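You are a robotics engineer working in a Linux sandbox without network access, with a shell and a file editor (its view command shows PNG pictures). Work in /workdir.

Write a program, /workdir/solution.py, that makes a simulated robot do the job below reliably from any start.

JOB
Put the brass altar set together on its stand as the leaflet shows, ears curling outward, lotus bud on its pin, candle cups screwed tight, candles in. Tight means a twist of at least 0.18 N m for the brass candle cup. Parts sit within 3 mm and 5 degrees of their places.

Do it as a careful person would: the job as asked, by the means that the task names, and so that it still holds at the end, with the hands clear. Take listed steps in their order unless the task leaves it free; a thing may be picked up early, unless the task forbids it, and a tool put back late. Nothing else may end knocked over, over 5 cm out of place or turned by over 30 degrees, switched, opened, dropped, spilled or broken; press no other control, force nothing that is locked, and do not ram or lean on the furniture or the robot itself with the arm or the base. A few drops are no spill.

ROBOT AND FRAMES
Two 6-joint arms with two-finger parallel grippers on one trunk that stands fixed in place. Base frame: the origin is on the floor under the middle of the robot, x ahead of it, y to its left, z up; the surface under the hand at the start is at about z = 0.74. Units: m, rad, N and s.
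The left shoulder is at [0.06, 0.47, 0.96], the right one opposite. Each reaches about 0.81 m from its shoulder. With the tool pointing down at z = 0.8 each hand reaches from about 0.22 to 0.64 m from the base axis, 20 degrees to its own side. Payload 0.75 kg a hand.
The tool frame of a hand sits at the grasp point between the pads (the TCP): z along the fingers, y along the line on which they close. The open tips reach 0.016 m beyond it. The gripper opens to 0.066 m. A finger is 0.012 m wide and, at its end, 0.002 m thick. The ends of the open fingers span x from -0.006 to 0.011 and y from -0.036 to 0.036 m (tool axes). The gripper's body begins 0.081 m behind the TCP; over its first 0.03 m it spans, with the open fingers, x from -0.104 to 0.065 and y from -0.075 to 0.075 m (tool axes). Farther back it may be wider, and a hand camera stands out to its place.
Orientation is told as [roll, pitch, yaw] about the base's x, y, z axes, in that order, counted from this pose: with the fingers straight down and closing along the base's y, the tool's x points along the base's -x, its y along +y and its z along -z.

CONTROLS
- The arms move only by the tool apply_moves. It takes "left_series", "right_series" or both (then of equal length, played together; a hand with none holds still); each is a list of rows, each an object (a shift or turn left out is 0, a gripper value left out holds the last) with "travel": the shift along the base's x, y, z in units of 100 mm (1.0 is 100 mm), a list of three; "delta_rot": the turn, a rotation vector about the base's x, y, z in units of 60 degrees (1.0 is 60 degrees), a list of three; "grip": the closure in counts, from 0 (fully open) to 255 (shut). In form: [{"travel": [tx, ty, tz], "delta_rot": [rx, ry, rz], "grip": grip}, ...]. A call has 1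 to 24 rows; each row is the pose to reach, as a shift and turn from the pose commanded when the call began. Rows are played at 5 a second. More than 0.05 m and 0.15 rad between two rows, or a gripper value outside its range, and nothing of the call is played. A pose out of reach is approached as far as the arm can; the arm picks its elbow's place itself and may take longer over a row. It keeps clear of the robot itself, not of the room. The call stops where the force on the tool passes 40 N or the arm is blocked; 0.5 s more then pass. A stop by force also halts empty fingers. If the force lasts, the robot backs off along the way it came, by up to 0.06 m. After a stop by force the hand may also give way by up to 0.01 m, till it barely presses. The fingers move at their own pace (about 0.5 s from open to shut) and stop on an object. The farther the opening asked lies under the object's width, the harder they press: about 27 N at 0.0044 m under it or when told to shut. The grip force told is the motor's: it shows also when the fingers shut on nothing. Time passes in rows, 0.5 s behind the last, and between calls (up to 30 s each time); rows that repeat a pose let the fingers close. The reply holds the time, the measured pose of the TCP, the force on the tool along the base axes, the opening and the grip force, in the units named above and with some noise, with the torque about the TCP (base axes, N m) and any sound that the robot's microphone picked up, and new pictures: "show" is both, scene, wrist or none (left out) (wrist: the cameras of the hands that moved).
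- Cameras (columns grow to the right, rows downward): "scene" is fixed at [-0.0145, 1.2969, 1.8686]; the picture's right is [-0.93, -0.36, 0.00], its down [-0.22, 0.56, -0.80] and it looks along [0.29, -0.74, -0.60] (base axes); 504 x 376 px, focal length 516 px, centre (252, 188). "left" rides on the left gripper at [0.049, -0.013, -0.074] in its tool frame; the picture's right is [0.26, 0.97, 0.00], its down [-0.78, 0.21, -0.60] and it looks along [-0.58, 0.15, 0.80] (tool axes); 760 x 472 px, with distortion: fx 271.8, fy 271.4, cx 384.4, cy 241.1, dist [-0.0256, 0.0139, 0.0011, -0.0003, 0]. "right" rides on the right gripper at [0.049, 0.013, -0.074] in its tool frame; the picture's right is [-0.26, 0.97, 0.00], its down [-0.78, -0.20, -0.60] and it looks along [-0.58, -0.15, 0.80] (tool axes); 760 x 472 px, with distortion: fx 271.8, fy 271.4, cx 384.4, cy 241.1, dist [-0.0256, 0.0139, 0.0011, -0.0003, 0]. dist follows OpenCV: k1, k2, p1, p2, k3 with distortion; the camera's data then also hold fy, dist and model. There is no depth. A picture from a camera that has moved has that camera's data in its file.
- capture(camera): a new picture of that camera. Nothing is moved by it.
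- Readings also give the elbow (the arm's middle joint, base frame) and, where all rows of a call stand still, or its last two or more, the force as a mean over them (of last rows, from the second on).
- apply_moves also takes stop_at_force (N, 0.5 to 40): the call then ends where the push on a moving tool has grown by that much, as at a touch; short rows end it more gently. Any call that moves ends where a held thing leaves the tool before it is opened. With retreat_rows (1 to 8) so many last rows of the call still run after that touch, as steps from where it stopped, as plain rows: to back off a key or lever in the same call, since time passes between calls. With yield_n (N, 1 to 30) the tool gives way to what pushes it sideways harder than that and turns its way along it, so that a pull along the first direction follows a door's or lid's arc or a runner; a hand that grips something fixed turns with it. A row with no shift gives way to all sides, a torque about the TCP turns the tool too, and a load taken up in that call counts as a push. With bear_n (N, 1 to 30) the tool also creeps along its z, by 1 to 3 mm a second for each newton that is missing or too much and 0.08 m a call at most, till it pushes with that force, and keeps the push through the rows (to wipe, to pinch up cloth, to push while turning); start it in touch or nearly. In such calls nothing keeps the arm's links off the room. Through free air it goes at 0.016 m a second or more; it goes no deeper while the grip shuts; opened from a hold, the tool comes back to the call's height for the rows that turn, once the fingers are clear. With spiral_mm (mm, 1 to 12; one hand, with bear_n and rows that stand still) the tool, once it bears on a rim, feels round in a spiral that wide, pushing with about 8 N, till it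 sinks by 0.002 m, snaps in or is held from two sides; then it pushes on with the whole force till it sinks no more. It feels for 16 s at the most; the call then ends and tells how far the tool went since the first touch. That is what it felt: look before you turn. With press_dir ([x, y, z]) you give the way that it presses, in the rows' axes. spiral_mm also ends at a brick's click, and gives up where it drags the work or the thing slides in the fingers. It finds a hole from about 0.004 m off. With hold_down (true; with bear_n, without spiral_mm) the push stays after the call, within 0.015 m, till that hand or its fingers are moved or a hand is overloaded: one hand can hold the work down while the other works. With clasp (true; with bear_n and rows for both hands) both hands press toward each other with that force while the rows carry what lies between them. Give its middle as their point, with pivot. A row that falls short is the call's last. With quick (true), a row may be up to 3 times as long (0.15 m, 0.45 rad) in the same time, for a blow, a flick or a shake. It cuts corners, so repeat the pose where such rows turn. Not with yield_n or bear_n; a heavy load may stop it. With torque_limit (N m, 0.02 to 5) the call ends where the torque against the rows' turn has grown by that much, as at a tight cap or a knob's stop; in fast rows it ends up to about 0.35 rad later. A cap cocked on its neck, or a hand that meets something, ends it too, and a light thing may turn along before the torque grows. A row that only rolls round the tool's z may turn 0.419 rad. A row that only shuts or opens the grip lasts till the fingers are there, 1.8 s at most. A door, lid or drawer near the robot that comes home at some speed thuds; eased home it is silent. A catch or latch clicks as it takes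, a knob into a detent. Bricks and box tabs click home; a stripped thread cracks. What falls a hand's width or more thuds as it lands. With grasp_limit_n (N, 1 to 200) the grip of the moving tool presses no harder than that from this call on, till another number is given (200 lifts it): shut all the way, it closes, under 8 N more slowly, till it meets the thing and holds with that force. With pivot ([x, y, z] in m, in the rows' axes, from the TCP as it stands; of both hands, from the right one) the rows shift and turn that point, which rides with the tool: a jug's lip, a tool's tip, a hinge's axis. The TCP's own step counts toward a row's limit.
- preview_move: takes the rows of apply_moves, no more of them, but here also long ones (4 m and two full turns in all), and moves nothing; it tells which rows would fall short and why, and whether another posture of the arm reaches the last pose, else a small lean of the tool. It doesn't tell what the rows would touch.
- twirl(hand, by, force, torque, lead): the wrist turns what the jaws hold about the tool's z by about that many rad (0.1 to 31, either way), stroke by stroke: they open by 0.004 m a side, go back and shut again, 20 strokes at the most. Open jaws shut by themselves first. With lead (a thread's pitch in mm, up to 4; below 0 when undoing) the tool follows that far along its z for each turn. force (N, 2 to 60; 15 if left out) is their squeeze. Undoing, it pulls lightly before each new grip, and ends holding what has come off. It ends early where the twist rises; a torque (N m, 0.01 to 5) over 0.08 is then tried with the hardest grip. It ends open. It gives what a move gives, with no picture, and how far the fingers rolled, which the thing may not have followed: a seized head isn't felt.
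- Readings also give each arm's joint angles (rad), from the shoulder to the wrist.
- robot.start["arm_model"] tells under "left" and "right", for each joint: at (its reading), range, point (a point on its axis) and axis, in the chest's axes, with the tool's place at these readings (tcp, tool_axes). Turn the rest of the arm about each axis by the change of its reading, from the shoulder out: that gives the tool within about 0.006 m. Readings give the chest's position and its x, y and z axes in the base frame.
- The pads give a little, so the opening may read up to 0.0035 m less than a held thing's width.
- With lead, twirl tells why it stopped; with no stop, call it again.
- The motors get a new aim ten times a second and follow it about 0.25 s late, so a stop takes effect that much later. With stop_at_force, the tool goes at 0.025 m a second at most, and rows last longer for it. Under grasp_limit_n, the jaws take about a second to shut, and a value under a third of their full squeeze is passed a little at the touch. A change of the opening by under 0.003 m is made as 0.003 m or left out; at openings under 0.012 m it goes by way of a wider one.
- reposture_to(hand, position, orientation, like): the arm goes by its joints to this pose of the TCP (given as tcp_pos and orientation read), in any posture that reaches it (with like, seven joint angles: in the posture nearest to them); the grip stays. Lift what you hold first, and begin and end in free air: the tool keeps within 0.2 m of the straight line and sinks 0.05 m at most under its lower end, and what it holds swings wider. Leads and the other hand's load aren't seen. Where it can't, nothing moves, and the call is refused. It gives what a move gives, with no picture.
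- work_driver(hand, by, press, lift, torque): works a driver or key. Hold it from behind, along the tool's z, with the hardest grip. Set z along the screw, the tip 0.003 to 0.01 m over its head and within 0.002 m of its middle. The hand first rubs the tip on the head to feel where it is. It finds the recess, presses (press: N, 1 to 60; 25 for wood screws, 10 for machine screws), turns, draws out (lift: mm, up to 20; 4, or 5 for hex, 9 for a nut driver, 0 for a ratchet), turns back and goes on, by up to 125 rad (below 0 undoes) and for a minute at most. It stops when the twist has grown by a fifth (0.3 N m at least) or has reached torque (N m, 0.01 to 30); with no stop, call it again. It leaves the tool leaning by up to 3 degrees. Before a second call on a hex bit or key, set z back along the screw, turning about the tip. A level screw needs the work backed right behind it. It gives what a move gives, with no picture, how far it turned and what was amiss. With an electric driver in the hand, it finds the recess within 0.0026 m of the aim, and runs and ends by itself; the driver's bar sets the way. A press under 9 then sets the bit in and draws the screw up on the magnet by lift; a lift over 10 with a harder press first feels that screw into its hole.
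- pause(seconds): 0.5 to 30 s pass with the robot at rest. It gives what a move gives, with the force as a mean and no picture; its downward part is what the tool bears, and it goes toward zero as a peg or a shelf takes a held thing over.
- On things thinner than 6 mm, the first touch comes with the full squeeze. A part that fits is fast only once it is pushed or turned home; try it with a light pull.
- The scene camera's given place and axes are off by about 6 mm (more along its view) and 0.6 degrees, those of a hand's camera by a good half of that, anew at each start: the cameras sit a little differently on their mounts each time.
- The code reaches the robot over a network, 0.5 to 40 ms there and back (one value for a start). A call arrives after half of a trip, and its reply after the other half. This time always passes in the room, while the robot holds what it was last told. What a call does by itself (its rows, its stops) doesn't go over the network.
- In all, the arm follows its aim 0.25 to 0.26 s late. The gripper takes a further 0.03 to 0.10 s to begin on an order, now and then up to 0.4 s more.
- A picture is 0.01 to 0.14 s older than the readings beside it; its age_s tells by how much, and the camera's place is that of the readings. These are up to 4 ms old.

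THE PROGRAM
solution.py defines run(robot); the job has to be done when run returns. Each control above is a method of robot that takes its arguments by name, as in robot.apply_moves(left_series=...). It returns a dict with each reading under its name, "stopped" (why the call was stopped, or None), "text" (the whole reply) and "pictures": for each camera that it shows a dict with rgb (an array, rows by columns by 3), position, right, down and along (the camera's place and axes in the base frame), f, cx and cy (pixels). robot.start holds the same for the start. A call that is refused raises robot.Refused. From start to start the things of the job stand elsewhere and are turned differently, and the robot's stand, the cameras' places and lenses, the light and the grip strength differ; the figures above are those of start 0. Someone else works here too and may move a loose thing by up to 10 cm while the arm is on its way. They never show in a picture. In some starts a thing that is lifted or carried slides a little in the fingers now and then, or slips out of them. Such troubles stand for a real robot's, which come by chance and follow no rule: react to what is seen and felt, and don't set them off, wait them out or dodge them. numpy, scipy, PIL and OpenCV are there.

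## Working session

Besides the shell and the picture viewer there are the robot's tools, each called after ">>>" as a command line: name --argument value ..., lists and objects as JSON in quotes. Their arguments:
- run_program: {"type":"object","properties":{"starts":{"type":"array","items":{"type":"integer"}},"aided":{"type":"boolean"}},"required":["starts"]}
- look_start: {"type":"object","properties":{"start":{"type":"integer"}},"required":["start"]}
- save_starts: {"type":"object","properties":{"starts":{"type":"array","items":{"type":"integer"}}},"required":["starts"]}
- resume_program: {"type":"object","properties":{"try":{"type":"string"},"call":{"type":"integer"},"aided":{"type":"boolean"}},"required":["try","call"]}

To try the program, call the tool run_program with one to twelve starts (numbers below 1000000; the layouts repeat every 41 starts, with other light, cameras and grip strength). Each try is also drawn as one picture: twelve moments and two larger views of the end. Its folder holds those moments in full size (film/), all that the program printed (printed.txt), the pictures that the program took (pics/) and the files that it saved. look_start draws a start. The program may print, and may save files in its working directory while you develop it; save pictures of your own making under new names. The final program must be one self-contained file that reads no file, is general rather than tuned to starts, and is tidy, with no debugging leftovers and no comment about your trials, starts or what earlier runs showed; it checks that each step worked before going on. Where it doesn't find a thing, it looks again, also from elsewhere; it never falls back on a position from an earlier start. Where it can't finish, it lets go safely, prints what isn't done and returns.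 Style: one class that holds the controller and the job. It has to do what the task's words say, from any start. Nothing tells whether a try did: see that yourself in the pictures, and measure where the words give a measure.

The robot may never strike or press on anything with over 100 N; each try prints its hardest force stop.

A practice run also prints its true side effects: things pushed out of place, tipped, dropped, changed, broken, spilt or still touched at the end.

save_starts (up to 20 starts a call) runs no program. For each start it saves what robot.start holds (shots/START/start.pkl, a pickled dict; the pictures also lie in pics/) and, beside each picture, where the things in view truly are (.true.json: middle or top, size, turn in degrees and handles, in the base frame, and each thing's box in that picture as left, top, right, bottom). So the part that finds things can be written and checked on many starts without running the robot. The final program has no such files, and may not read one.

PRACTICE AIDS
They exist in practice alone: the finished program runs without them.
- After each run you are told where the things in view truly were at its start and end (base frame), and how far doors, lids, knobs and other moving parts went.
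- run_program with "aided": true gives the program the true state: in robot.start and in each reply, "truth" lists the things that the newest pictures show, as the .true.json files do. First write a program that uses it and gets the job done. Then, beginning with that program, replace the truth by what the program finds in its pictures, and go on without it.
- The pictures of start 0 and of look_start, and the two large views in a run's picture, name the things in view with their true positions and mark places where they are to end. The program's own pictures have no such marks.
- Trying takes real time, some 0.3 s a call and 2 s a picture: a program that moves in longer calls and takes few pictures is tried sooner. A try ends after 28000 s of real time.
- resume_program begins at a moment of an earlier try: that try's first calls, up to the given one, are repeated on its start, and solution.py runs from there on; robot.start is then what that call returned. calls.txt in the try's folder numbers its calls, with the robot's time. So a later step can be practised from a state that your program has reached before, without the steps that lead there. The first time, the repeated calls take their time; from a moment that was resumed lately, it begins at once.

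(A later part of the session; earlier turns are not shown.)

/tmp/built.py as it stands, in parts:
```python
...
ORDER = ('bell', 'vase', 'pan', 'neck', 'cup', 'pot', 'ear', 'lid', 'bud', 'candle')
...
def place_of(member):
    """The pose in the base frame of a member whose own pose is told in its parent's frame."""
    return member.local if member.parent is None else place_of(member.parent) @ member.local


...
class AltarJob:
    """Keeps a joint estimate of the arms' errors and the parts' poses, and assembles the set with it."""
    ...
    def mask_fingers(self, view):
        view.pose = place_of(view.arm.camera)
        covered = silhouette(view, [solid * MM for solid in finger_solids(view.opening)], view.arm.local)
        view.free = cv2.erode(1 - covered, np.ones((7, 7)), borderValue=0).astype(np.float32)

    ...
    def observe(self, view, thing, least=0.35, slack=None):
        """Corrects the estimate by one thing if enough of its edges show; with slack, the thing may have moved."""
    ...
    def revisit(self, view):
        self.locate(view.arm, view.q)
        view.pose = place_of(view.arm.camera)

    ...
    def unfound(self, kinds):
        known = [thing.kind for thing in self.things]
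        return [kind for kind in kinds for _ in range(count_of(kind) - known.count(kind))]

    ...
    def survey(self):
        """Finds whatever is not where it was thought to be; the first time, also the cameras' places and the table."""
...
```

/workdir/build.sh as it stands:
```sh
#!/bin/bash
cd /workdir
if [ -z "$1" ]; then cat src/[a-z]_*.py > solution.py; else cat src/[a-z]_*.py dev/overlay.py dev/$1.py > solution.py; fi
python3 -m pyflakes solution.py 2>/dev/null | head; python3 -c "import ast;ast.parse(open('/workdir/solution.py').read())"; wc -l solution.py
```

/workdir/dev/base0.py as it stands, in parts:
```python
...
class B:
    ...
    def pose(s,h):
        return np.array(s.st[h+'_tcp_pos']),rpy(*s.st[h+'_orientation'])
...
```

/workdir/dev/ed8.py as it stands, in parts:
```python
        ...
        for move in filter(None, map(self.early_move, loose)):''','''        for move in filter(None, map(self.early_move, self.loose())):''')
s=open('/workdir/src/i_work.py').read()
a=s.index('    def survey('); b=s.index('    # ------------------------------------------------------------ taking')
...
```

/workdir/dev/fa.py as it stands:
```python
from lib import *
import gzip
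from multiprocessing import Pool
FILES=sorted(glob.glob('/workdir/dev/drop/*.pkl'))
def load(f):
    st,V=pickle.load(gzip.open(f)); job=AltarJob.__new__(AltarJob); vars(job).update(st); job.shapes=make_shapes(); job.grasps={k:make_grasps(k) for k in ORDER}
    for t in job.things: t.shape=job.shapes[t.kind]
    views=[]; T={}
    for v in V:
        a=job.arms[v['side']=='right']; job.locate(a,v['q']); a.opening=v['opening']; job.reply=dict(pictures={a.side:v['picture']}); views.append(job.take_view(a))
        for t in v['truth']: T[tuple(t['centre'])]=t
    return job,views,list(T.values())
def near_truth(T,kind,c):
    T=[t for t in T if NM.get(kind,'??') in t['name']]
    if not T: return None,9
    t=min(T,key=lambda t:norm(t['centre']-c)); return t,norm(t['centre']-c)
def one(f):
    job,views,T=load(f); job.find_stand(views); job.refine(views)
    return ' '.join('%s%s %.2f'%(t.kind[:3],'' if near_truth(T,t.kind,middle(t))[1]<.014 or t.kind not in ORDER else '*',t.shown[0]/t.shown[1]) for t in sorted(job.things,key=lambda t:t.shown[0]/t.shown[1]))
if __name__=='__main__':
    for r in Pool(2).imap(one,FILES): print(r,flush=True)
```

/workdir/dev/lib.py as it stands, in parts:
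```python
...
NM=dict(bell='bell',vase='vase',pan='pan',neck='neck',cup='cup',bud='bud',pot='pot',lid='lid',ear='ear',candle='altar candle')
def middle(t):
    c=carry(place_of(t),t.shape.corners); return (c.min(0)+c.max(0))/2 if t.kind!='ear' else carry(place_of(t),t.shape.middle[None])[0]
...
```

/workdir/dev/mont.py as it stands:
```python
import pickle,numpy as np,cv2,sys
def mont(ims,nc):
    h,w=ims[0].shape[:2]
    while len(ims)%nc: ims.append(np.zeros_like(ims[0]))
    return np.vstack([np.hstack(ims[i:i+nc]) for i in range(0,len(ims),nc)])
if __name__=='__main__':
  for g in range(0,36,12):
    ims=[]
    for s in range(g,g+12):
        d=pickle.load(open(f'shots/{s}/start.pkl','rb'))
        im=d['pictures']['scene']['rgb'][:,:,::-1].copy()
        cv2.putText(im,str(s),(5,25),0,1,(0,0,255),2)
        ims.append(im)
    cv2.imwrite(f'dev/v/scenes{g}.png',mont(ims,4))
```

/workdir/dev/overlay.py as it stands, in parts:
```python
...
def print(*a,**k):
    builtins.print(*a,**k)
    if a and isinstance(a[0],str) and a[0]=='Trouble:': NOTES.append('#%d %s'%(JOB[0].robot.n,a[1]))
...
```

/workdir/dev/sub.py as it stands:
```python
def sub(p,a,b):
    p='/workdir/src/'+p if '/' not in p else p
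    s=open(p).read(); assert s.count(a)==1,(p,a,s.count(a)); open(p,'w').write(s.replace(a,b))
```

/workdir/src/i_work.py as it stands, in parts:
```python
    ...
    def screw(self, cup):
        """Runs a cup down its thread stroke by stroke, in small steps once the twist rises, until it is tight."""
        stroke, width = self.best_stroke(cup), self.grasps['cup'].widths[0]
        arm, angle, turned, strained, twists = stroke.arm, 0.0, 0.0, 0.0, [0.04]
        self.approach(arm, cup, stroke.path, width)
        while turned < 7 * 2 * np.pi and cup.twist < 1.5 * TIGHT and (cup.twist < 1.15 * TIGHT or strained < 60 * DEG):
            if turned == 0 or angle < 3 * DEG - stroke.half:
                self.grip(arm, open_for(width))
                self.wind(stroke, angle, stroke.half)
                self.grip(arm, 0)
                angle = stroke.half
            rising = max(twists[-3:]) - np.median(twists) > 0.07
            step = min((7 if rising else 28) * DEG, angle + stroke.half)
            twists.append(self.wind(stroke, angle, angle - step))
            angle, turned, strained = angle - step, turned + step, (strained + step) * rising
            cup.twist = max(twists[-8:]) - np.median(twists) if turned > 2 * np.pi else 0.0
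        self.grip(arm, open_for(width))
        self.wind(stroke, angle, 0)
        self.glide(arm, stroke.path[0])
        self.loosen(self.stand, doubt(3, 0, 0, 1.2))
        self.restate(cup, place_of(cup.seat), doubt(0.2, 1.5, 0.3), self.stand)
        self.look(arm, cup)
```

```bash
cd /workdir && cat src/e_estimate.py; cat dev/lib.py
```

```text
# ---------------------------------------------------------------- the job

def place_of(member):
    """The pose in the base frame of a member whose own pose is told in its parent's frame."""
    return member.local if member.parent is None else place_of(member.parent) @ member.local


def tumbled(thing):
    return thing.kind != 'ear' and place_of(thing)[2, 2] < 0.8


def ways_down(thing):
    """The poses, but for their place, in which a thing may be set down on the table."""
    return np.concatenate([rests(thing.kind)[::3]] + [poises(thing.kind, thing.shape)] * int(tumbled(thing)))


def cost_of(way):
    return way.cost


def doubt(across, up=0.1, lean=0.1, yaw=0.1):
    """Standard deviations of a pose, from mm and degrees."""
    return np.array([across * MM, across * MM, up * MM, lean * DEG, lean * DEG, yaw * DEG])


def leeway(thing, doubts):
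    """A root of the covariance that doubts about a thing's pose make; a held thing turns about the pads."""
    held = thing.parent is not None and thing.parent.kind == 'arm'
    return lever((thing.local[:3, 3] - PAD * MM) * held) * doubts


class AltarJob:
    """Keeps a joint estimate of the arms' errors and the parts' poses, and assembles the set with it."""

    def __init__(self, robot):
        self.robot, self.shapes, self.reply = robot, make_shapes(), robot.start
        self.grasps = {kind: make_grasps(kind) for kind in ORDER}
        self.members, self.things, self.spread = [], [], np.zeros((0, 0))
        self.arms = [self.enrol_arm(side) for side in ('left', 'right')]
        self.stand = self.enrol_thing('stand', upright(0.52, 0, TABLE, np.pi / 2), doubt(30, yaw=6))
        self.stand.done = True
        trunk = [lathe([(95, 0), (95, 260)], *arm.shoulder[:2] / MM) for arm in self.arms]
        self.fixtures = [(make_shape(trunk + [block([(186, 650, 0), (186, 650, 104)])]), upright(0, 0, TABLE))]
        self.surveys = self.setbacks = 0
        self.read(robot.start)

    # ------------------------------------------------------------ the estimate

    def enrol(self, doubts, **fields):
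        first = len(self.spread)
        self.spread = block_diag(self.spread, np.diag(doubts ** 2))
        self.members.append(Record(slot=slice(first, len(self.spread)), **fields))
        return self.members[-1]

    def enrol_arm(self, side):
        start = self.robot.start
        arm = self.enrol(ARM_DOUBT, kind='arm', parent=None, errors=np.zeros(len(ARM_DOUBT)),
                         **vars(make_arm(side, start)))
        self.load(arm, None)
        arm.q, pose = read_arm(arm, start)
        arm.aim = arm.q
        arm.camera = self.enrol(doubt(3, 3, 0.25, 0.25), kind='camera', parent=arm,
                                local=inv(pose) @ camera_pose(start['pictures'][side]))
        return arm

    def enrol_thing(self, kind, pose, doubts):
        self.things.append(self.enrol(doubts, kind=kind, shape=self.shapes[kind], parent=None, local=pose, done=False,
                                      twist=0.0))
        return self.things[-1]

    def restate(self, thing, pose, doubts, parent=None):
        """Forgets what was known of a thing's pose; the doubts are told in its parent's axes."""
        thing.parent, thing.local = parent, pose if parent is None else inv(place_of(parent)) @ pose
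        self.spread[thing.slot], self.spread[:, thing.slot] = 0, 0
        self.loosen(thing, doubts)

    def locate(self, arm, q):
        """Takes new joint readings; the part of the arm's error that no model explains fades with the distance."""
        kept = np.exp(-norm(q - arm.q))
        slack = np.arange(len(self.spread))[arm.slot][SLACK]
        self.spread[slack] *= kept
        self.spread[:, slack] *= kept
        self.spread[slack, slack] += (1 - kept ** 2) * ARM_DOUBT[SLACK] ** 2
        arm.errors[SLACK] *= kept
        arm.q, arm.local = q, true_pose(arm, q)
        changed = np.array([true_pose(arm, q, errors) for errors in arm.errors + 1e-5 * np.eye(len(arm.errors))])
        arm.slopes = gap(changed, arm.local).T / 1e-5

    def motion(self, member, point):
        """The step of a member about a point, in base axes, for a unit step of each unknown."""
        slopes = np.zeros((6, len(self.spread)))
        while member is not None:
            pose = place_of(member)
            own = member.slopes if member.kind == 'arm' else np.kron(np.eye(2), (pose @ inv(member.local))[:3, :3])
            slopes[:, member.slot], member = lever(point - pose[:3, 3]) @ own, member.parent
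        return slopes

    def correct(self, link, spread, step, information):
        """Kalman update with a fitted step of the six combinations of unknowns in `link`."""
        gain = self.spread @ link.T
        change = gain @ np.linalg.solve(spread, step)
        self.spread -= gain @ np.linalg.solve(np.eye(6) + information @ spread, information) @ gain.T
        for member in self.members:
            if member.kind == 'arm':
                member.errors += change[member.slot]
                member.local = true_pose(member, member.q)
            else:
                member.local = nudged(member.local, change[member.slot])

    def take_view(self, arm):
        """The arm's newest picture, without the fingers' part of it."""
        view = make_view(self.reply['pictures'][arm.side])
        view.arm, view.q, view.opening = arm, arm.q, arm.opening
        self.mask_fingers(view)
        return view

    def mask_fingers(self, view):
        view.pose = place_of(view.arm.camera)
        covered = silhouette(view, [solid * MM for solid in finger_solids(view.opening)], view.arm.local)
        view.free = cv2.erode(1 - covered, np.ones((7, 7)), borderValue=0).astype(np.float32)

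    def scenery(self, without=()):
        return [(thing.shape, place_of(thing)) for thing in self.things if thing not in without]

    def loosen(self, thing, doubts):
        self.spread[thing.slot, thing.slot] += leeway(thing, doubts) @ leeway(thing, doubts).T

    def measure(self, view, thing, slack=0.0, tries=1):
        """Fits one thing in a view, within the estimate's doubts and any slack beyond them."""
        view.pose, pose = place_of(view.arm.camera), place_of(thing)
        link = self.motion(thing, pose[:3, 3]) - self.motion(view.arm.camera, pose[:3, 3])
        distance, own = norm(pose[:3, 3] - view.pose[:3, 3]), link[:, thing.slot] @ leeway(thing, slack)
        error = np.repeat([0.1 * MM + distance / 1000, 0.2 * MM / thing.shape.radius], 3)
        spread = link @ self.spread @ link.T + np.diag(error ** 2) + own @ own.T
        return Record(link=link, spread=spread, **vars(fit(view, thing.shape, pose, spread, self.scenery([thing]), tries)))

    def observe(self, view, thing, least=0.35, slack=None):
        """Corrects the estimate by one thing if enough of its edges show; with slack, the thing may have moved."""
        found = self.measure(view, thing)
        if slack is not None:
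            moved = self.measure(view, thing, slack, 4)
            if moved.support > max(found.support + 0.08, 0.35) and moved.count > 0.6 * found.count:
                self.loosen(thing, slack)
                found = moved
        found.taken = found.support > least and found.surprise < 6
        if found.taken:
            self.correct(found.link, found.spread, found.step, found.information)
            view.pose = place_of(view.arm.camera)
        return found

    def calibrate_camera(self, arm, views):
        """Finds the camera's place on the hand from the open fingers, which stand still in its pictures."""
        still = np.percentile([view.rgb for view in views], 80, axis=0)
        view = make_view(dict(self.robot.start['pictures'][arm.side], rgb=still))
        view.foreground = np.clip((110 - still[..., 1]) / 60, 0, 1).astype(np.float32)
        fingers = make_shape(finger_solids(views[0].opening)[:4], rim_only=True)
        view.arm = arm
        return self.observe(view, self.enrol(doubt(0.1), kind='fingers', shape=fingers, parent=arm, local=frame()))
import pickle,time,glob,sys,os
from mont import mont
def load_src():
    return ''.join(open(f).read() for f in sorted(glob.glob('/workdir/src/[a-z]_*.py')))
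open('/tmp/built.py','w').write(load_src())
exec(compile(load_src(),'/tmp/built.py','exec'))
np.set_printoptions(suppress=True,precision=2,linewidth=190)
def run_dir(tag): return '/workdir/runs/'+tag
def load_log(tag):
    d=run_dir(tag); L=pickle.load(open(d+'/log.pkl','rb'))
    F={h:iter(sorted(glob.glob(f'{d}/pics/*_{h}.png'),key=lambda f:int(os.path.basename(f).split('_')[0]))) for h in('left','right','scene')}
    for name,kw,o in L:
        for h,p in o['pictures'].items(): p['file']=next(F[h],None)
    return L
def with_rgb(o):
    for p in o['pictures'].values():
        if 'rgb' not in p: p['rgb']=cv2.imread(p['file'])[:,:,::-1].copy()
    return o
def draw(view,items,k=1,roi=None,img=None,flip=True):
    im=cv2.resize((view.rgb if img is None else img)[:,:,::-1].copy(),None,fx=k,fy=k,interpolation=cv2.INTER_CUBIC)
    for i,(S,T,*c) in enumerate(items):
        o=outline(view,S,T,[x[:2] for x in items[:i]+items[i+1:]],spacing=3/k**.5)
        for u,v in (o.spots+.5)*k-.5: cv2.circle(im,(int(round(u)),int(round(v))),0 if k<3 else 1,c[0] if c else (255,0,255),-1)
    if roi is not None:
        x0,y0,x1,y1=[int(a*k) for a in roi]; P=2000; im=cv2.copyMakeBorder(im,P,P,P,P,cv2.BORDER_CONSTANT)[y0+P:y1+P,x0+P:x1+P]
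    return np.ascontiguousarray(im[::-1,::-1] if flip else im)
def label(im,t): cv2.putText(im,str(t),(4,16),0,.55,(0,255,255),2); return im
def save(ims,nc,name='a'): cv2.imwrite(f'/workdir/dev/v/{name}.png',mont(list(ims),nc))
class Fake:
    def __init__(s,start): s.start=start
def survey_views(tag):
    L=load_log(tag); job=AltarJob(Fake(with_rgb(L[0][2]))); views=[]; truth={}
    for n,kw,o in L:
        job.read(with_rgb(o))
        for a in job.arms:
            if a.side in o['pictures']: views.append(job.take_view(a))
        for t in o.get('truth',[]): truth[tuple(t['centre'])]=t
    return job,views,list(truth.values())
TAGS=['012_start%d'%i for i in(0,1,2,4,8,10,22,36)]
NM=dict(bell='bell',vase='vase',pan='pan',neck='neck',cup='cup',bud='bud',pot='pot',lid='lid',ear='ear',candle='altar candle')
def middle(t):
    c=carry(place_of(t),t.shape.corners); return (c.min(0)+c.max(0))/2 if t.kind!='ear' else carry(place_of(t),t.shape.middle[None])[0]
def compare(job,truth):
    P=[]
    for t in truth:
        k=[k for k,v in NM.items() if v in t['name']]
        c=[x for x in job.things if k and x.kind==k[0]]
        if k: 
            if not c: print('   MISSING',t); continue
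            x=min(c,key=lambda x:norm(middle(x)-t['centre'])); P.append((k[0],middle(x)[:2],np.array(t['centre'][:2])))
    A=np.array([p[1] for p in P]); B=np.array([p[2] for p in P]); ok=np.array([p[0]!='ear' for p in P])&(norm(A-B,axis=1)<.02)
    a,b=A[ok].mean(0),B[ok].mean(0); u,v=A[ok]-a,B[ok]-b; th=np.arctan2((u[:,0]*v[:,1]-u[:,1]*v[:,0]).sum(),(u*v).sum()); sc=(norm(v)/norm(u))
    e=((A-a)@euler('Z',th)[:2,:2].T*sc+b-B)*1e3
    print('   shift',(a-b)*1e3,'turn %.2f scale %.4f'%(np.degrees(th),sc),' '.join('%s%.1f'%(p[0][:2],x) for p,x in zip(P,norm(e,axis=1))))
```

```bash
cd /workdir/dev && cat > fg.py <<'E'
from fa import *
def one(f):
    job,views,T=load(f); V=pickle.load(gzip.open(f))[1]; G={}
    for v,w in zip(V,views):
        if 'of' in v: G.setdefault(tuple(v['of']['centre']),[]).append(w)
    views=views[:18]; out=[os.path.basename(f)]; t0=time.process_time()
    for t in job.things: vars(t).setdefault('twist',0.)
    job.setbacks=1; job.read=lambda r:None
    def inspect(p):
        c=[c for c in G if norm(c-p)<.04]; out.append('  inspect %s %d'%((p*1e3).round(),len(c)))
        if not c: return []
        for v in G[c[0]]:
            job.revisit(v); job.mask_fingers(v)
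            for x in job.things:
                if norm(place_of(x)[:3,3]-v.pose[:3,3])<.4: job.observe(v,x)
        return G[c[0]]
    job.inspect=inspect
    sa=job.stray_at
    def stray_at(v,m):
        e=sa(v,m); t=min(T,key=lambda t:norm(t['centre']-m))
        out.append('  stray %s n%d -> %s %.2f tilt %.0f | true %s d%.0f tilt %s'%((m*1e3).round(),len(v),getattr(e,'kind',None),e.score,np.degrees(np.arccos(e.pose[2,2])) if e.score else 0,t['name'],norm(t['centre']-m)*1e3,t.get('tilt'))); return e
    job.stray_at=stray_at
    it=iter(views); job.snap=lambda a:next(it); job.tour=lambda a:[v for v in views[2:] if v.arm is a]
    job.survey()
    for t in T:
        k=[k for k in NM if NM[k] in t['name']]
        if not k or 'holder' in t['name']: continue
        c=[x for x in job.things if x.kind==k[0] and norm(middle(x)-t['centre'])<.016]
        if not c: out.append('  MISSING %s %s tilt %s'%(t['name'],np.round(t['centre'],3),t['tilt']))
        else:
            tl=np.degrees(np.arccos(min(1,place_of(c[0])[2,2])))
            if abs(tl-t['tilt'])>12 and k[0]!='ear': out.append('  TILT %s %.0f true %s'%(k[0],tl,t['tilt']))
    for x in job.things:
        if x.kind in ORDER and near_truth(T,x.kind,middle(x))[1]>.016: out.append('  GHOST %s %s'%(x.kind,middle(x)))
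    out.append('  cpu %.0f'%(time.process_time()-t0))
    return '\n'.join(out)
if __name__=='__main__':
    F=sorted(glob.glob('/workdir/dev/drop2/*.pkl'))+FILES
    if sys.argv[1:]: F=[f for f in F if any(a in f for a in sys.argv[1:])]
    for r in Pool(2).imap(one,F): print(r,flush=True)
E
OMP_NUM_THREADS=1 timeout 570 python3 fg.py
```

```text
(no output)
```

```bash
cd /workdir/dev && pkill -f fg.py; free -m; cat > fg1.py <<'E'
from fg import *
import cProfile,pstats
p=cProfile.Profile(); p.enable()
try: print(one([f for f in sorted(glob.glob('/workdir/dev/drop*/*.pkl')) if sys.argv[1] in f][0]))
finally:
    p.disable(); pstats.Stats(p).sort_stats('cumtime').print_stats(16)
E
OMP_NUM_THREADS=1 timeout -s INT 400 python3 fg1.py 63304 2>&1 | cut -c1-170 | tail -60
```

```text
               total        used        free      shared  buff/cache   available
Mem:            3984         339        3635          13         233        3645
Swap:              0           0           0
         172306736 function calls (172299171 primitive calls) in 398.112 seconds

   Ordered by: cumulative time
   List reduced from 517 to 16 due to restriction <16>

   ncalls  tottime  percall  cumtime  percall filename:lineno(function)
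        5    0.008    0.002  730.401  146.080 /workdir/dev/fg.py:19(stray_at)
        1    0.001    0.001  399.542  399.542 /tmp/built.py:1546(survey)
        1    0.001    0.001  397.028  397.028 /tmp/built.py:1144(find_strays)
        5    0.004    0.001  377.649   75.530 /tmp/built.py:1134(stray_at)
       28    0.150    0.005  352.553   12.591 /tmp/built.py:630(tumbled_poses)
    13931    0.339    0.000  330.470    0.024 /tmp/built.py:632(placed)
    13971    1.638    0.000  326.938    0.023 /tmp/built.py:515(match)
   187708   48.324    0.000  207.464    0.001 /tmp/built.py:417(outline)
     8766    0.042    0.000  183.357    0.021 {built-in method builtins.max}
     9592    0.064    0.000  183.185    0.019 /tmp/built.py:648(<genexpr>)
    87556   25.391    0.000  128.380    0.001 /tmp/built.py:505(edginess)
   738517   12.064    0.000   74.397    0.000 /tmp/built.py:381(project)
   740820   53.344    0.000   62.416    0.000 /tmp/built.py:371(pixels)
     1991    0.050    0.000   60.816    0.031 /tmp/built.py:578(fit)
  8296399   54.397    0.000   54.397    0.000 {method 'reduce' of 'numpy.ufunc' objects}
      211    0.014    0.000   50.532    0.239 /tmp/built.py:653(fitted_support)


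Traceback (most recent call last):
  File "/workdir/dev/fg1.py", line 4, in <module>
    try: print(one([f for f in sorted(glob.glob('/workdir/dev/drop*/*.pkl')) if sys.argv[1] in f][0]))
               ~~~^^^^^^^^^^^^^^^^^^^^^^^^^^^^^^^^^^^^^^^^^^^^^^^^^^^^^^^^^^^^^^^^^^^^^^^^^^^^^^^^^^^
  File "/workdir/dev/fg.py", line 24, in one
    job.survey()
    ~~~~~~~~~~^^
  File "/tmp/built.py", line 1563, in survey
    self.find_strays(views)
    ~~~~~~~~~~~~~~~~^^^^^^^
  File "/tmp/built.py", line 1155, in find_strays
    if self.stray_at(views, middle).score > 0.8:
       ~~~~~~~~~~~~~^^^^^^^^^^^^^^^
  File "/workdir/dev/fg.py", line 20, in stray_at
    e=sa(v,m); t=min(T,key=lambda t:norm(t['centre']-m))
  File "/tmp/built.py", line 1139, in stray_at
    for entry in tumbled_poses(near, self.shapes[kind], spins, middle, others):
                 ~~~~~~~~~~~~~^^^^^^^^^^^^^^^^^^^^^^^^^^^^^^^^^^^^^^^^^^^^^^^^
  File "/tmp/built.py", line 640, in tumbled_poses
    found = [placed(axes, spots, (), (contrast, edginess), 7.0) for spin in spins
             ~~~~~~^^^^^^^^^^^^^^^^^^^^^^^^^^^^^^^^^^^^^^^^^^^^
  File "/tmp/built.py", line 634, in placed
    scores = match(views, shape, poses, *how)[0]
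             ~~~~~^^^^^^^^^^^^^^^^^^^^^^^^^^^
  File "/tmp/built.py", line 524, in match
    value, seen = measure(view, line, poses)
                  ~~~~~~~^^^^^^^^^^^^^^^^^^^
  File "/tmp/built.py", line 508, in edginess
    seen = sample(view.free, spots)
  File "/tmp/built.py", line 385, in sample
    def sample(image, spots):
    
KeyboardInterrupt
```

```bash
cd /workdir/dev && python3 - <<'E'
from sub import sub
sub('i_work.py',"""            rising = max(twists[-3:]) - np.median(twists) > 0.07
""","""            idle = min(np.median(twists), 0.07)
            rising = max(twists[-3:]) - idle > 0.07
""")
sub('i_work.py',"cup.twist = max(twists[-8:]) - np.median(twists) if","cup.twist = max(twists[-8:]) - idle if")
sub('/workdir/dev/fg.py',"""        e=sa(v,m); t=min(T,key=lambda t:norm(t['centre']-m))
""","""        t=min(T,key=lambda t:norm(t['centre']-m)); U=AltarJob.unfound(job,ORDER)
        if not U: return Record(score=0)
        K=[k for k in U if NM[k] in t['name'] and norm(t['centre']-m)<.04] or [U[int(m[0]*1e4)%len(U)]]
        job.unfound=lambda o:K[:1]; e=sa(v,m); del job.unfound
""")
E
cd .. && ./build.sh e13 && cd dev && sed -i 's/Pool(2).imap(one,F)/map(one,F)/' fg.py && (OMP_NUM_THREADS=1 nohup nice python3 fg.py > fg.out 2>&1 &)
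```

```text
1937 solution.py
```

>>> run_program --starts '[84,88,90,95]' --aided true

```text
start 84: the program ran to its end; ended at 1860 s after 1504 calls; force stops 0; side effects: none; picture: runs/037_start84/film.png
truly, at the start (base frame, m): brass bell piece middle [0.235, 0.299, 0.755], turned 42.0 degrees; brass vase piece middle [0.545, -0.307, 0.763], turned 171.0 degrees; brass drip pan middle [0.546, 0.276, 0.747], turned -118.0 degrees; brass neck piece middle [0.361, 0.344, 0.752], turned -56.0 degrees; red altar candle middle [0.251, -0.248, 0.775], turned -95.0 degrees; brass censer ear middle [0.479, -0.248, 0.748], turned 104.0 degrees; brass bell piece middle [0.62, -0.382, 0.755], turned -94.0 degrees; brass vase piece middle [0.447, 0.368, 0.763], turned -84.0 degrees; brass drip pan middle [0.386, -0.434, 0.747], turned 130.0 degrees; brass neck piece middle [0.526, -0.188, 0.752], turned -178.0 degrees; red altar candle middle [0.247, -0.292, 0.775], turned -95.0 degrees; brass censer ear middle [0.236, -0.411, 0.774], turned -95.0 degrees; brass censer pot middle [0.274, 0.175, 0.777], turned 135.0 degrees; brass censer lid middle [0.311, 0.022, 0.765], turned 103.0 degrees; brass lotus bud middle [0.324, -0.175, 0.758], turned -79.0 degrees; brass candle cup middle [0.316, 0.414, 0.757], turned 41.0 degrees
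truly, at the end (base frame, m): brass bell piece middle [0.431, 0.145, 0.791], turned 123.0 degrees; brass drip pan middle [0.431, 0.145, 0.858], turned -127.0 degrees; red altar candle middle [0.249, -0.232, 0.775], turned -95.0 degrees; brass censer ear middle [0.429, 0.072, 0.846], turned 90.0 degrees; brass bell piece middle [0.43, -0.124, 0.791], turned -49.0 degrees; brass drip pan middle [0.43, -0.124, 0.858], turned 167.0 degrees; red altar candle middle [0.245, -0.276, 0.775], turned -96.0 degrees; brass censer ear middle [0.564, -0.09, 0.748], turned -33.0 degrees; brass censer pot middle [0.429, 0.01, 0.807], turned 90.0 degrees; brass censer lid middle [0.311, 0.022, 0.765], turned 103.0 degrees; brass lotus bud middle [0.324, -0.175, 0.758], turned -79.0 degrees; brass candle cup middle [0.43, 0.145, 0.907], turned -18.0 degrees; brass candle cup middle [0.43, -0.125, 0.907], turned 84.0 degrees; pine holder middle [0.241, -0.314, 0.75], turned -96.0 degrees
7) candle(236,-277) candle(241,-233) bud(317,-178)
CK #1500 t=1837 
Trouble: no way found to bring the next ear to its place
    swing #1501 right q [  0 -15 100   0  75   0] miss [-0.1  0.2 -0.   0.1  0.1 -0.4]
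Not done: ear not in its place, lid not in its place, bud not in its place, candle not in its place.








































































































































































































































































































































































































































































































































































































































































































































































































































































































































































































































































































































































































































































































































































































































































































































































































































































































































































































































































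#889 the ear does not go in; #1059 the ear does not go in; #1233 the ear does not go in; #1406 the ear does not go in; #1461 no way found to bring the next ear to its place; #1500 no way found to bring the next ear to its place
VERDICT 17 seen, worst 1.7 mm 3 deg, twists ['0.31', '0.29'] BAD(5) candle off 265.9 tilt 0 yaw 0; candle off 289.1 tilt 0 yaw 0; ear off 170.3 tilt 90 yaw 57

start 88: the program ran to its end; ended at 1459 s after 1213 calls; force stops 0; side effects: none; picture: runs/037_start88/film.png
truly, at the start (base frame, m): brass bell piece middle [0.369, 0.08, 0.755], turned 76.0 degrees; brass vase piece middle [0.243, -0.319, 0.763], turned 19.0 degrees; brass drip pan middle [0.511, 0.282, 0.747], turned 50.0 degrees; brass neck piece middle [0.593, -0.025, 0.752], turned 31.0 degrees; red altar candle middle [0.307, -0.22, 0.775], turned -91.0 degrees; brass censer ear middle [0.28, -0.11, 0.748], turned 169.0 degrees; brass bell piece middle [0.498, -0.222, 0.755], turned 79.0 degrees; brass vase piece middle [0.217, 0.243, 0.763], turned 142.0 degrees; brass drip pan middle [0.663, -0.228, 0.747], turned 168.0 degrees; brass neck piece middle [0.357, -0.152, 0.752], turned 93.0 degrees; red altar candle middle [0.306, -0.264, 0.775], turned -91.0 degrees; brass censer ear middle [0.304, -0.383, 0.774], turned -91.0 degrees; brass censer pot middle [0.349, 0.317, 0.777], turned -150.0 degrees; brass censer lid middle [0.354, -0.011, 0.765], turned -60.0 degrees; brass lotus bud middle [0.327, 0.182, 0.758], turned 146.0 degrees; brass candle cup middle [0.555, 0.371, 0.757], turned 67.0 degrees
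truly, at the end (base frame, m): brass vase piece middle [0.481, -0.125, 0.828], turned -100.0 degrees; brass drip pan middle [0.481, 0.144, 0.858], turned 33.0 degrees; brass neck piece middle [0.48, -0.125, 0.878], turned 30.0 degrees; red altar candle middle [0.48, 0.144, 0.937], turned -66.0 degrees; brass censer ear middle [0.481, 0.071, 0.846], turned 90.0 degrees; brass bell piece middle [0.481, -0.125, 0.791], turned 71.0 degrees; brass drip pan middle [0.48, -0.125, 0.858], turned -166.0 degrees; brass neck piece middle [0.481, 0.145, 0.878], turned 135.0 degrees; red altar candle middle [0.48, -0.125, 0.937], turned -133.0 degrees; brass censer ear middle [0.481, -0.053, 0.846], turned -90.0 degrees; brass censer pot middle [0.481, 0.009, 0.807], turned 90.0 degrees; brass censer lid middle [0.481, 0.01, 0.862], turned -90.0 degrees; brass lotus bud middle [0.481, 0.01, 0.895], turned -177.0 degrees; brass candle cup middle [0.48, 0.145, 0.907], turned 45.0 degrees; brass candle cup middle [0.48, -0.125, 0.907], turned 43.0 degrees; pine holder middle [0.305, -0.299, 0.75], turned -90.0 degrees
[ 2.8 -3.  -1.8] lags 0.01/-0.00 -0.16/-0.08
    glide #1206 z 235.1 err [-0.8 -0.2  0.7 -0.   0.2 -0.1] F [ 3.7 -1.5 -1.1] lags 0.06/-0.02 -0.13/-0.07
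  look #1207 candle sup 0.77 n70 sur 0.2 step [-0.2  0.1 -0.2 -0.1 -0.4  0.1] | stand 0.00 0.0 | at [478.3 142.2 165.6] lean 1.3 true [480. 144.] z[166. 229.] tilt 0 yaw -66.0 
CK #1207 t=1454 
    swing #1208 left q [-15  -1 117  49   0 -34] miss [-0.3 -0.2  0.1 -0.6  0.3  0.1]
    swing #1209 left q [ -7  -8 108  24  37 -17] miss [ 0.  -0.1  0.2  0.4 -0.4 -0.3]
    swing #1210 left q [  0 -15 100   0  75   0] miss [ 0.2  0.1 -0.1 -0.4  0.1  0.4]
The altar set stands complete.









































































































































































































































































































































































































































































































































































































































































































































































































































































































































































































































































































































































































































































































































































































































































































































































































































































































































































































































































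VERDICT 17 seen, worst 1.2 mm 3 deg, twists ['0.28', '0.31'] OK

start 90: the program ran to its end; ended at 2160 s after 1352 calls; force stops 0; side effects: none; picture: runs/037_start90/film.png
truly, at the start (base frame, m): brass bell piece middle [0.692, 0.314, 0.755], turned 93.0 degrees; brass vase piece middle [0.695, -0.089, 0.763], turned -61.0 degrees; brass drip pan middle [0.511, 0.397, 0.747], turned 90.0 degrees; brass neck piece middle [0.597, 0.31, 0.752], turned -87.0 degrees; red altar candle middle [0.415, -0.168, 0.775], turned -90.0 degrees; brass censer ear middle [0.359, -0.103, 0.748], turned 46.0 degrees; brass bell piece middle [0.347, -0.343, 0.755], turned 29.0 degrees; brass vase piece middle [0.479, 0.327, 0.763], turned 23.0 degrees; brass drip pan middle [0.494, -0.352, 0.747], turned -24.0 degrees; brass neck piece middle [0.47, -0.154, 0.752], turned 17.0 degrees; red altar candle middle [0.415, -0.212, 0.775], turned -90.0 degrees; brass censer ear middle [0.415, -0.331, 0.774], turned -90.0 degrees; brass censer pot middle [0.415, 0.153, 0.777], turned 110.0 degrees; brass censer lid middle [0.448, -0.052, 0.765], turned 62.0 degrees; brass lotus bud middle [0.659, -0.206, 0.758], turned -72.0 degrees; brass candle cup middle [0.671, 0.432, 0.757], turned 164.0 degrees
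truly, at the end (base frame, m): brass bell piece middle [0.597, 0.19, 0.791], turned 65.0 degrees; brass vase piece middle [0.581, -0.079, 0.828], turned -116.0 degrees; brass drip pan middle [0.597, 0.19, 0.858], turned 33.0 degrees; brass neck piece middle [0.597, 0.19, 0.878], turned -100.0 degrees; red altar candle middle [0.415, -0.168, 0.775], turned -90.0 degrees; brass censer ear middle [0.359, -0.103, 0.748], turned 46.0 degrees; brass bell piece middle [0.581, -0.079, 0.791], turned 12.0 degrees; brass vase piece middle [0.597, 0.19, 0.828], turned -29.0 degrees; brass drip pan middle [0.581, -0.079, 0.858], turned -102.0 degrees; brass neck piece middle [0.581, -0.079, 0.878], turned -79.0 degrees; red altar candle middle [0.415, -0.212, 0.775], turned -90.0 degrees; brass censer ear middle [0.415, -0.331, 0.774], turned -90.0 degrees; brass censer pot middle [0.423, 0.252, 0.767], turned 64.0 degrees; brass censer lid middle [0.448, -0.052, 0.765], turned 62.0 degrees; brass lotus bud middle [0.659, -0.206, 0.758], turned -72.0 degrees; brass candle cup middle [0.596, 0.19, 0.907], turned 114.0 degrees
[-40  35  69 -10 113 -13] miss [ 0.3  0.1 -0.3  0.   0.4  0. ]
    swing #1349 left q [  0 -15 100   0  75   0] miss [-0.2 -0.2 -0.   0.3 -0.  -0.4]
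Not done: pot not in its place, ear not in its place, lid not in its place, bud not in its place, candle not in its place.








































































































































































































































































































































































































































































































































































































































































































































































































































































































































































































































































































































































































































































































































































































































































































































































































































































































































































































































































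#115 the bell sits badly in the fingers; #1001 the next pot does not show; #1064 the pot is not where it was; #1129 the pot is not where it was; #1198 the pot is not where it was; #1260 no way found to bring the next pot to its place; #1347 the pot is not where it was
VERDICT 17 seen, worst 1.0 mm 0 deg, twists ['0.29', '0.35'] BAD(7) candle off 248.7 tilt 0 yaw 0; ear off 265.1 tilt 90 yaw 41; candle off 267.5 tilt 0 yaw 0

start 95: the program ran to its end; ended at 1323 s after 1060 calls; force stops 0; side effects: none; picture: runs/037_start95/film.png
truly, at the start (base frame, m): brass bell piece middle [0.39, 0.28, 0.755], turned 33.0 degrees; brass vase piece middle [0.446, -0.335, 0.763], turned -18.0 degrees; brass drip pan middle [0.566, 0.316, 0.747], turned -45.0 degrees; brass neck piece middle [0.382, 0.096, 0.752], turned 102.0 degrees; red altar candle middle [0.36, -0.242, 0.775], turned -87.0 degrees; brass censer ear middle [0.54, -0.333, 0.748], turned 55.0 degrees; brass bell piece middle [0.284, -0.138, 0.755], turned 43.0 degrees; brass vase piece middle [0.324, 0.155, 0.763], turned 97.0 degrees; brass drip pan middle [0.265, -0.512, 0.747], turned -16.0 degrees; brass neck piece middle [0.303, -0.382, 0.752], turned 133.0 degrees; red altar candle middle [0.362, -0.286, 0.775], turned -87.0 degrees; brass censer ear middle [0.369, -0.405, 0.774], turned -87.0 degrees; brass censer pot middle [0.235, 0.093, 0.777], turned -121.0 degrees; brass censer lid middle [0.363, -0.054, 0.765], turned 93.0 degrees; brass lotus bud middle [0.233, -0.269, 0.758], turned 78.0 degrees; brass candle cup middle [0.548, 0.207, 0.757], turned -108.0 degrees
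truly, at the end (base frame, m): brass vase piece middle [0.48, -0.175, 0.828], turned -10.0 degrees; brass drip pan middle [0.48, 0.095, 0.858], turned -53.0 degrees; brass neck piece middle [0.481, 0.095, 0.878], turned 39.0 degrees; red altar candle middle [0.48, 0.095, 0.937], turned -136.0 degrees; brass censer ear middle [0.481, 0.022, 0.846], turned 90.0 degrees; brass bell piece middle [0.48, -0.175, 0.791], turned 26.0 degrees; brass drip pan middle [0.48, -0.175, 0.858], turned -79.0 degrees; brass neck piece middle [0.481, -0.175, 0.878], turned 147.0 degrees; red altar candle middle [0.48, -0.175, 0.937], turned -118.0 degrees; brass censer ear middle [0.481, -0.102, 0.846], turned -90.0 degrees; brass censer pot middle [0.481, -0.04, 0.807], turned -90.0 degrees; brass censer lid middle [0.48, -0.04, 0.862], turned 90.0 degrees; brass lotus bud middle [0.48, -0.04, 0.895], turned -32.0 degrees; brass candle cup middle [0.48, 0.095, 0.907], turned -133.0 degrees; brass candle cup middle [0.48, -0.175, 0.907], turned -116.0 degrees; pine holder middle [0.365, -0.323, 0.75], turned -87.0 degrees
53 z 229.4 err [ 0.2 -0.3 -0.4 -0.2 -0.   0.1] F [ 2.9  6.6 -0.5] lags -0.02/0.01 0.01/0.00
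    glide #1054 z 246.7 err [ 0.4 -0.7  0.5 -0.2 -0.1 -0. ] F [ 3.2  5.9 -1.6] lags -0.01/0.00 0.02/0.01
  look #1055 candle sup 0.75 n78 sur 0.8 step [-0.3 -0.2 -1.1  1.4 -0.2 -0.1] | stand 0.00 0.0 | at [479.7  92.8 165.1] lean 2.5 true [480.  95.] z[166. 229.] tilt 0 yaw -136.0 
CK #1055 t=1319 
    swing #1056 right q [ 31   9  86 -22  52  26] miss [ 0.2  0.1 -0.2 -0.2  0.4  0.3]
    swing #1057 right q [  0 -15 100   0  75   0] miss [-0.6 -0.1  0.2  0.8 -0.4 -1. ]
The altar set stands complete.








































































































































































































































































































































































































































































































































































































































































































































































































































































































































































































































































































































































































































































































































































































































































































































































































































































































































































































































































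#580 the cup sits badly in the fingers
VERDICT 17 seen, worst 1.1 mm 3 deg, twists ['0.27', '0.28'] OK
```

```bash
cd /workdir; cat dev/fg.out; grep -n "PICK ear\|Trouble\|CK" runs/037_start84/printed.txt | tail -22
```

```text
63304.pkl
  stray [285. 110. 747.] n18 -> neck 1.26 tilt 0 | true brass neck piece d7 tilt 0
  inspect [285. 110. 747.] 1
  stray [285. 110. 747.] n22 -> neck 1.25 tilt 3 | true brass neck piece d7 tilt 0
  stray [480. 265. 789.] n18 -> cup 1.30 tilt 12 | true brass candle cup d33 tilt 0
  inspect [480. 265. 789.] 1
  stray [480. 265. 789.] n22 -> cup 1.25 tilt 4 | true brass candle cup d33 tilt 0
  stray [548.  67. 783.] n18 -> neck 1.27 tilt 3 | true brass neck piece d9 tilt 0
  inspect [548.  67. 783.] 1
  stray [548.  67. 783.] n22 -> neck 1.24 tilt 4 | true brass neck piece d9 tilt 0
  stray [428.  90. 777.] n18 -> bud 1.21 tilt 20 | true brass lotus bud d10 tilt 0
  inspect [428.  90. 777.] 1
  stray [428.  90. 777.] n22 -> bud 1.18 tilt 9 | true brass lotus bud d10 tilt 0
  stray [663. 195. 747.] n18 -> vase 1.28 tilt 89 | true brass vase piece d22 tilt 90
  inspect [663. 195. 747.] 1
  stray [663. 195. 747.] n22 -> vase 1.29 tilt 90 | true brass vase piece d22 tilt 90
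  stray [470.   2. 777.] n18 -> pan 0.92 tilt 180 | true brass drip pan d28 tilt 169
  inspect [470.   2. 777.] 1
  stray [470.   2. 777.] n22 -> pan 1.27 tilt 173 | true brass drip pan d28 tilt 169
  stray [295. 310. 753.] n18 -> pot 1.13 tilt 92 | true brass censer pot d44 tilt 90
  inspect [295. 310. 753.] 0
  stray [295. 310. 753.] n18 -> pot 1.13 tilt 92 | true brass censer pot d44 tilt 90
  cpu 172
533:PICK cup left at [317.8 411. ] cost 0.7 tilt 0 head -135 -> seat [427.8 141.1]
568:CK #579 t=716 
652:CK #675 t=886 
653:PICK pot left at [272.  173.7] cost 3.0 tilt 10 head -46 -> seat [425.8   6.3]
693:CK #717 t=931 
694:PICK ear right at [ 458.8 -267.4] cost 2.8 tilt 15 head -145 -> seat [426.5  54.3]
738:CK #770 t=993 
739:PICK ear right at [ 226.9 -398.1] cost 9.7 tilt 50 head 151 -> relay [ 232.8 -342.3]
808:Trouble: the ear does not go in
846:CK #943 t=1181 
847:PICK ear right at [554.6 -78.5] cost 9.6 tilt 45 head 77 -> relay [ 232.5 -338.4]
914:Trouble: the ear does not go in
953:CK #1114 t=1378 
954:PICK ear right at [555.1 -78.5] cost 9.4 tilt 45 head 77 -> relay [ 233.2 -333.5]
1024:Trouble: the ear does not go in
1062:CK #1287 t=1575 
1063:PICK ear right at [555.  -77.7] cost 9.6 tilt 45 head 77 -> relay [ 232.6 -330.7]
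1133:Trouble: the ear does not go in
1172:CK #1461 t=1776 
1173:Trouble: no way found to bring the next ear to its place
1196:CK #1500 t=1837 
1197:Trouble: no way found to bring the next ear to its place
```

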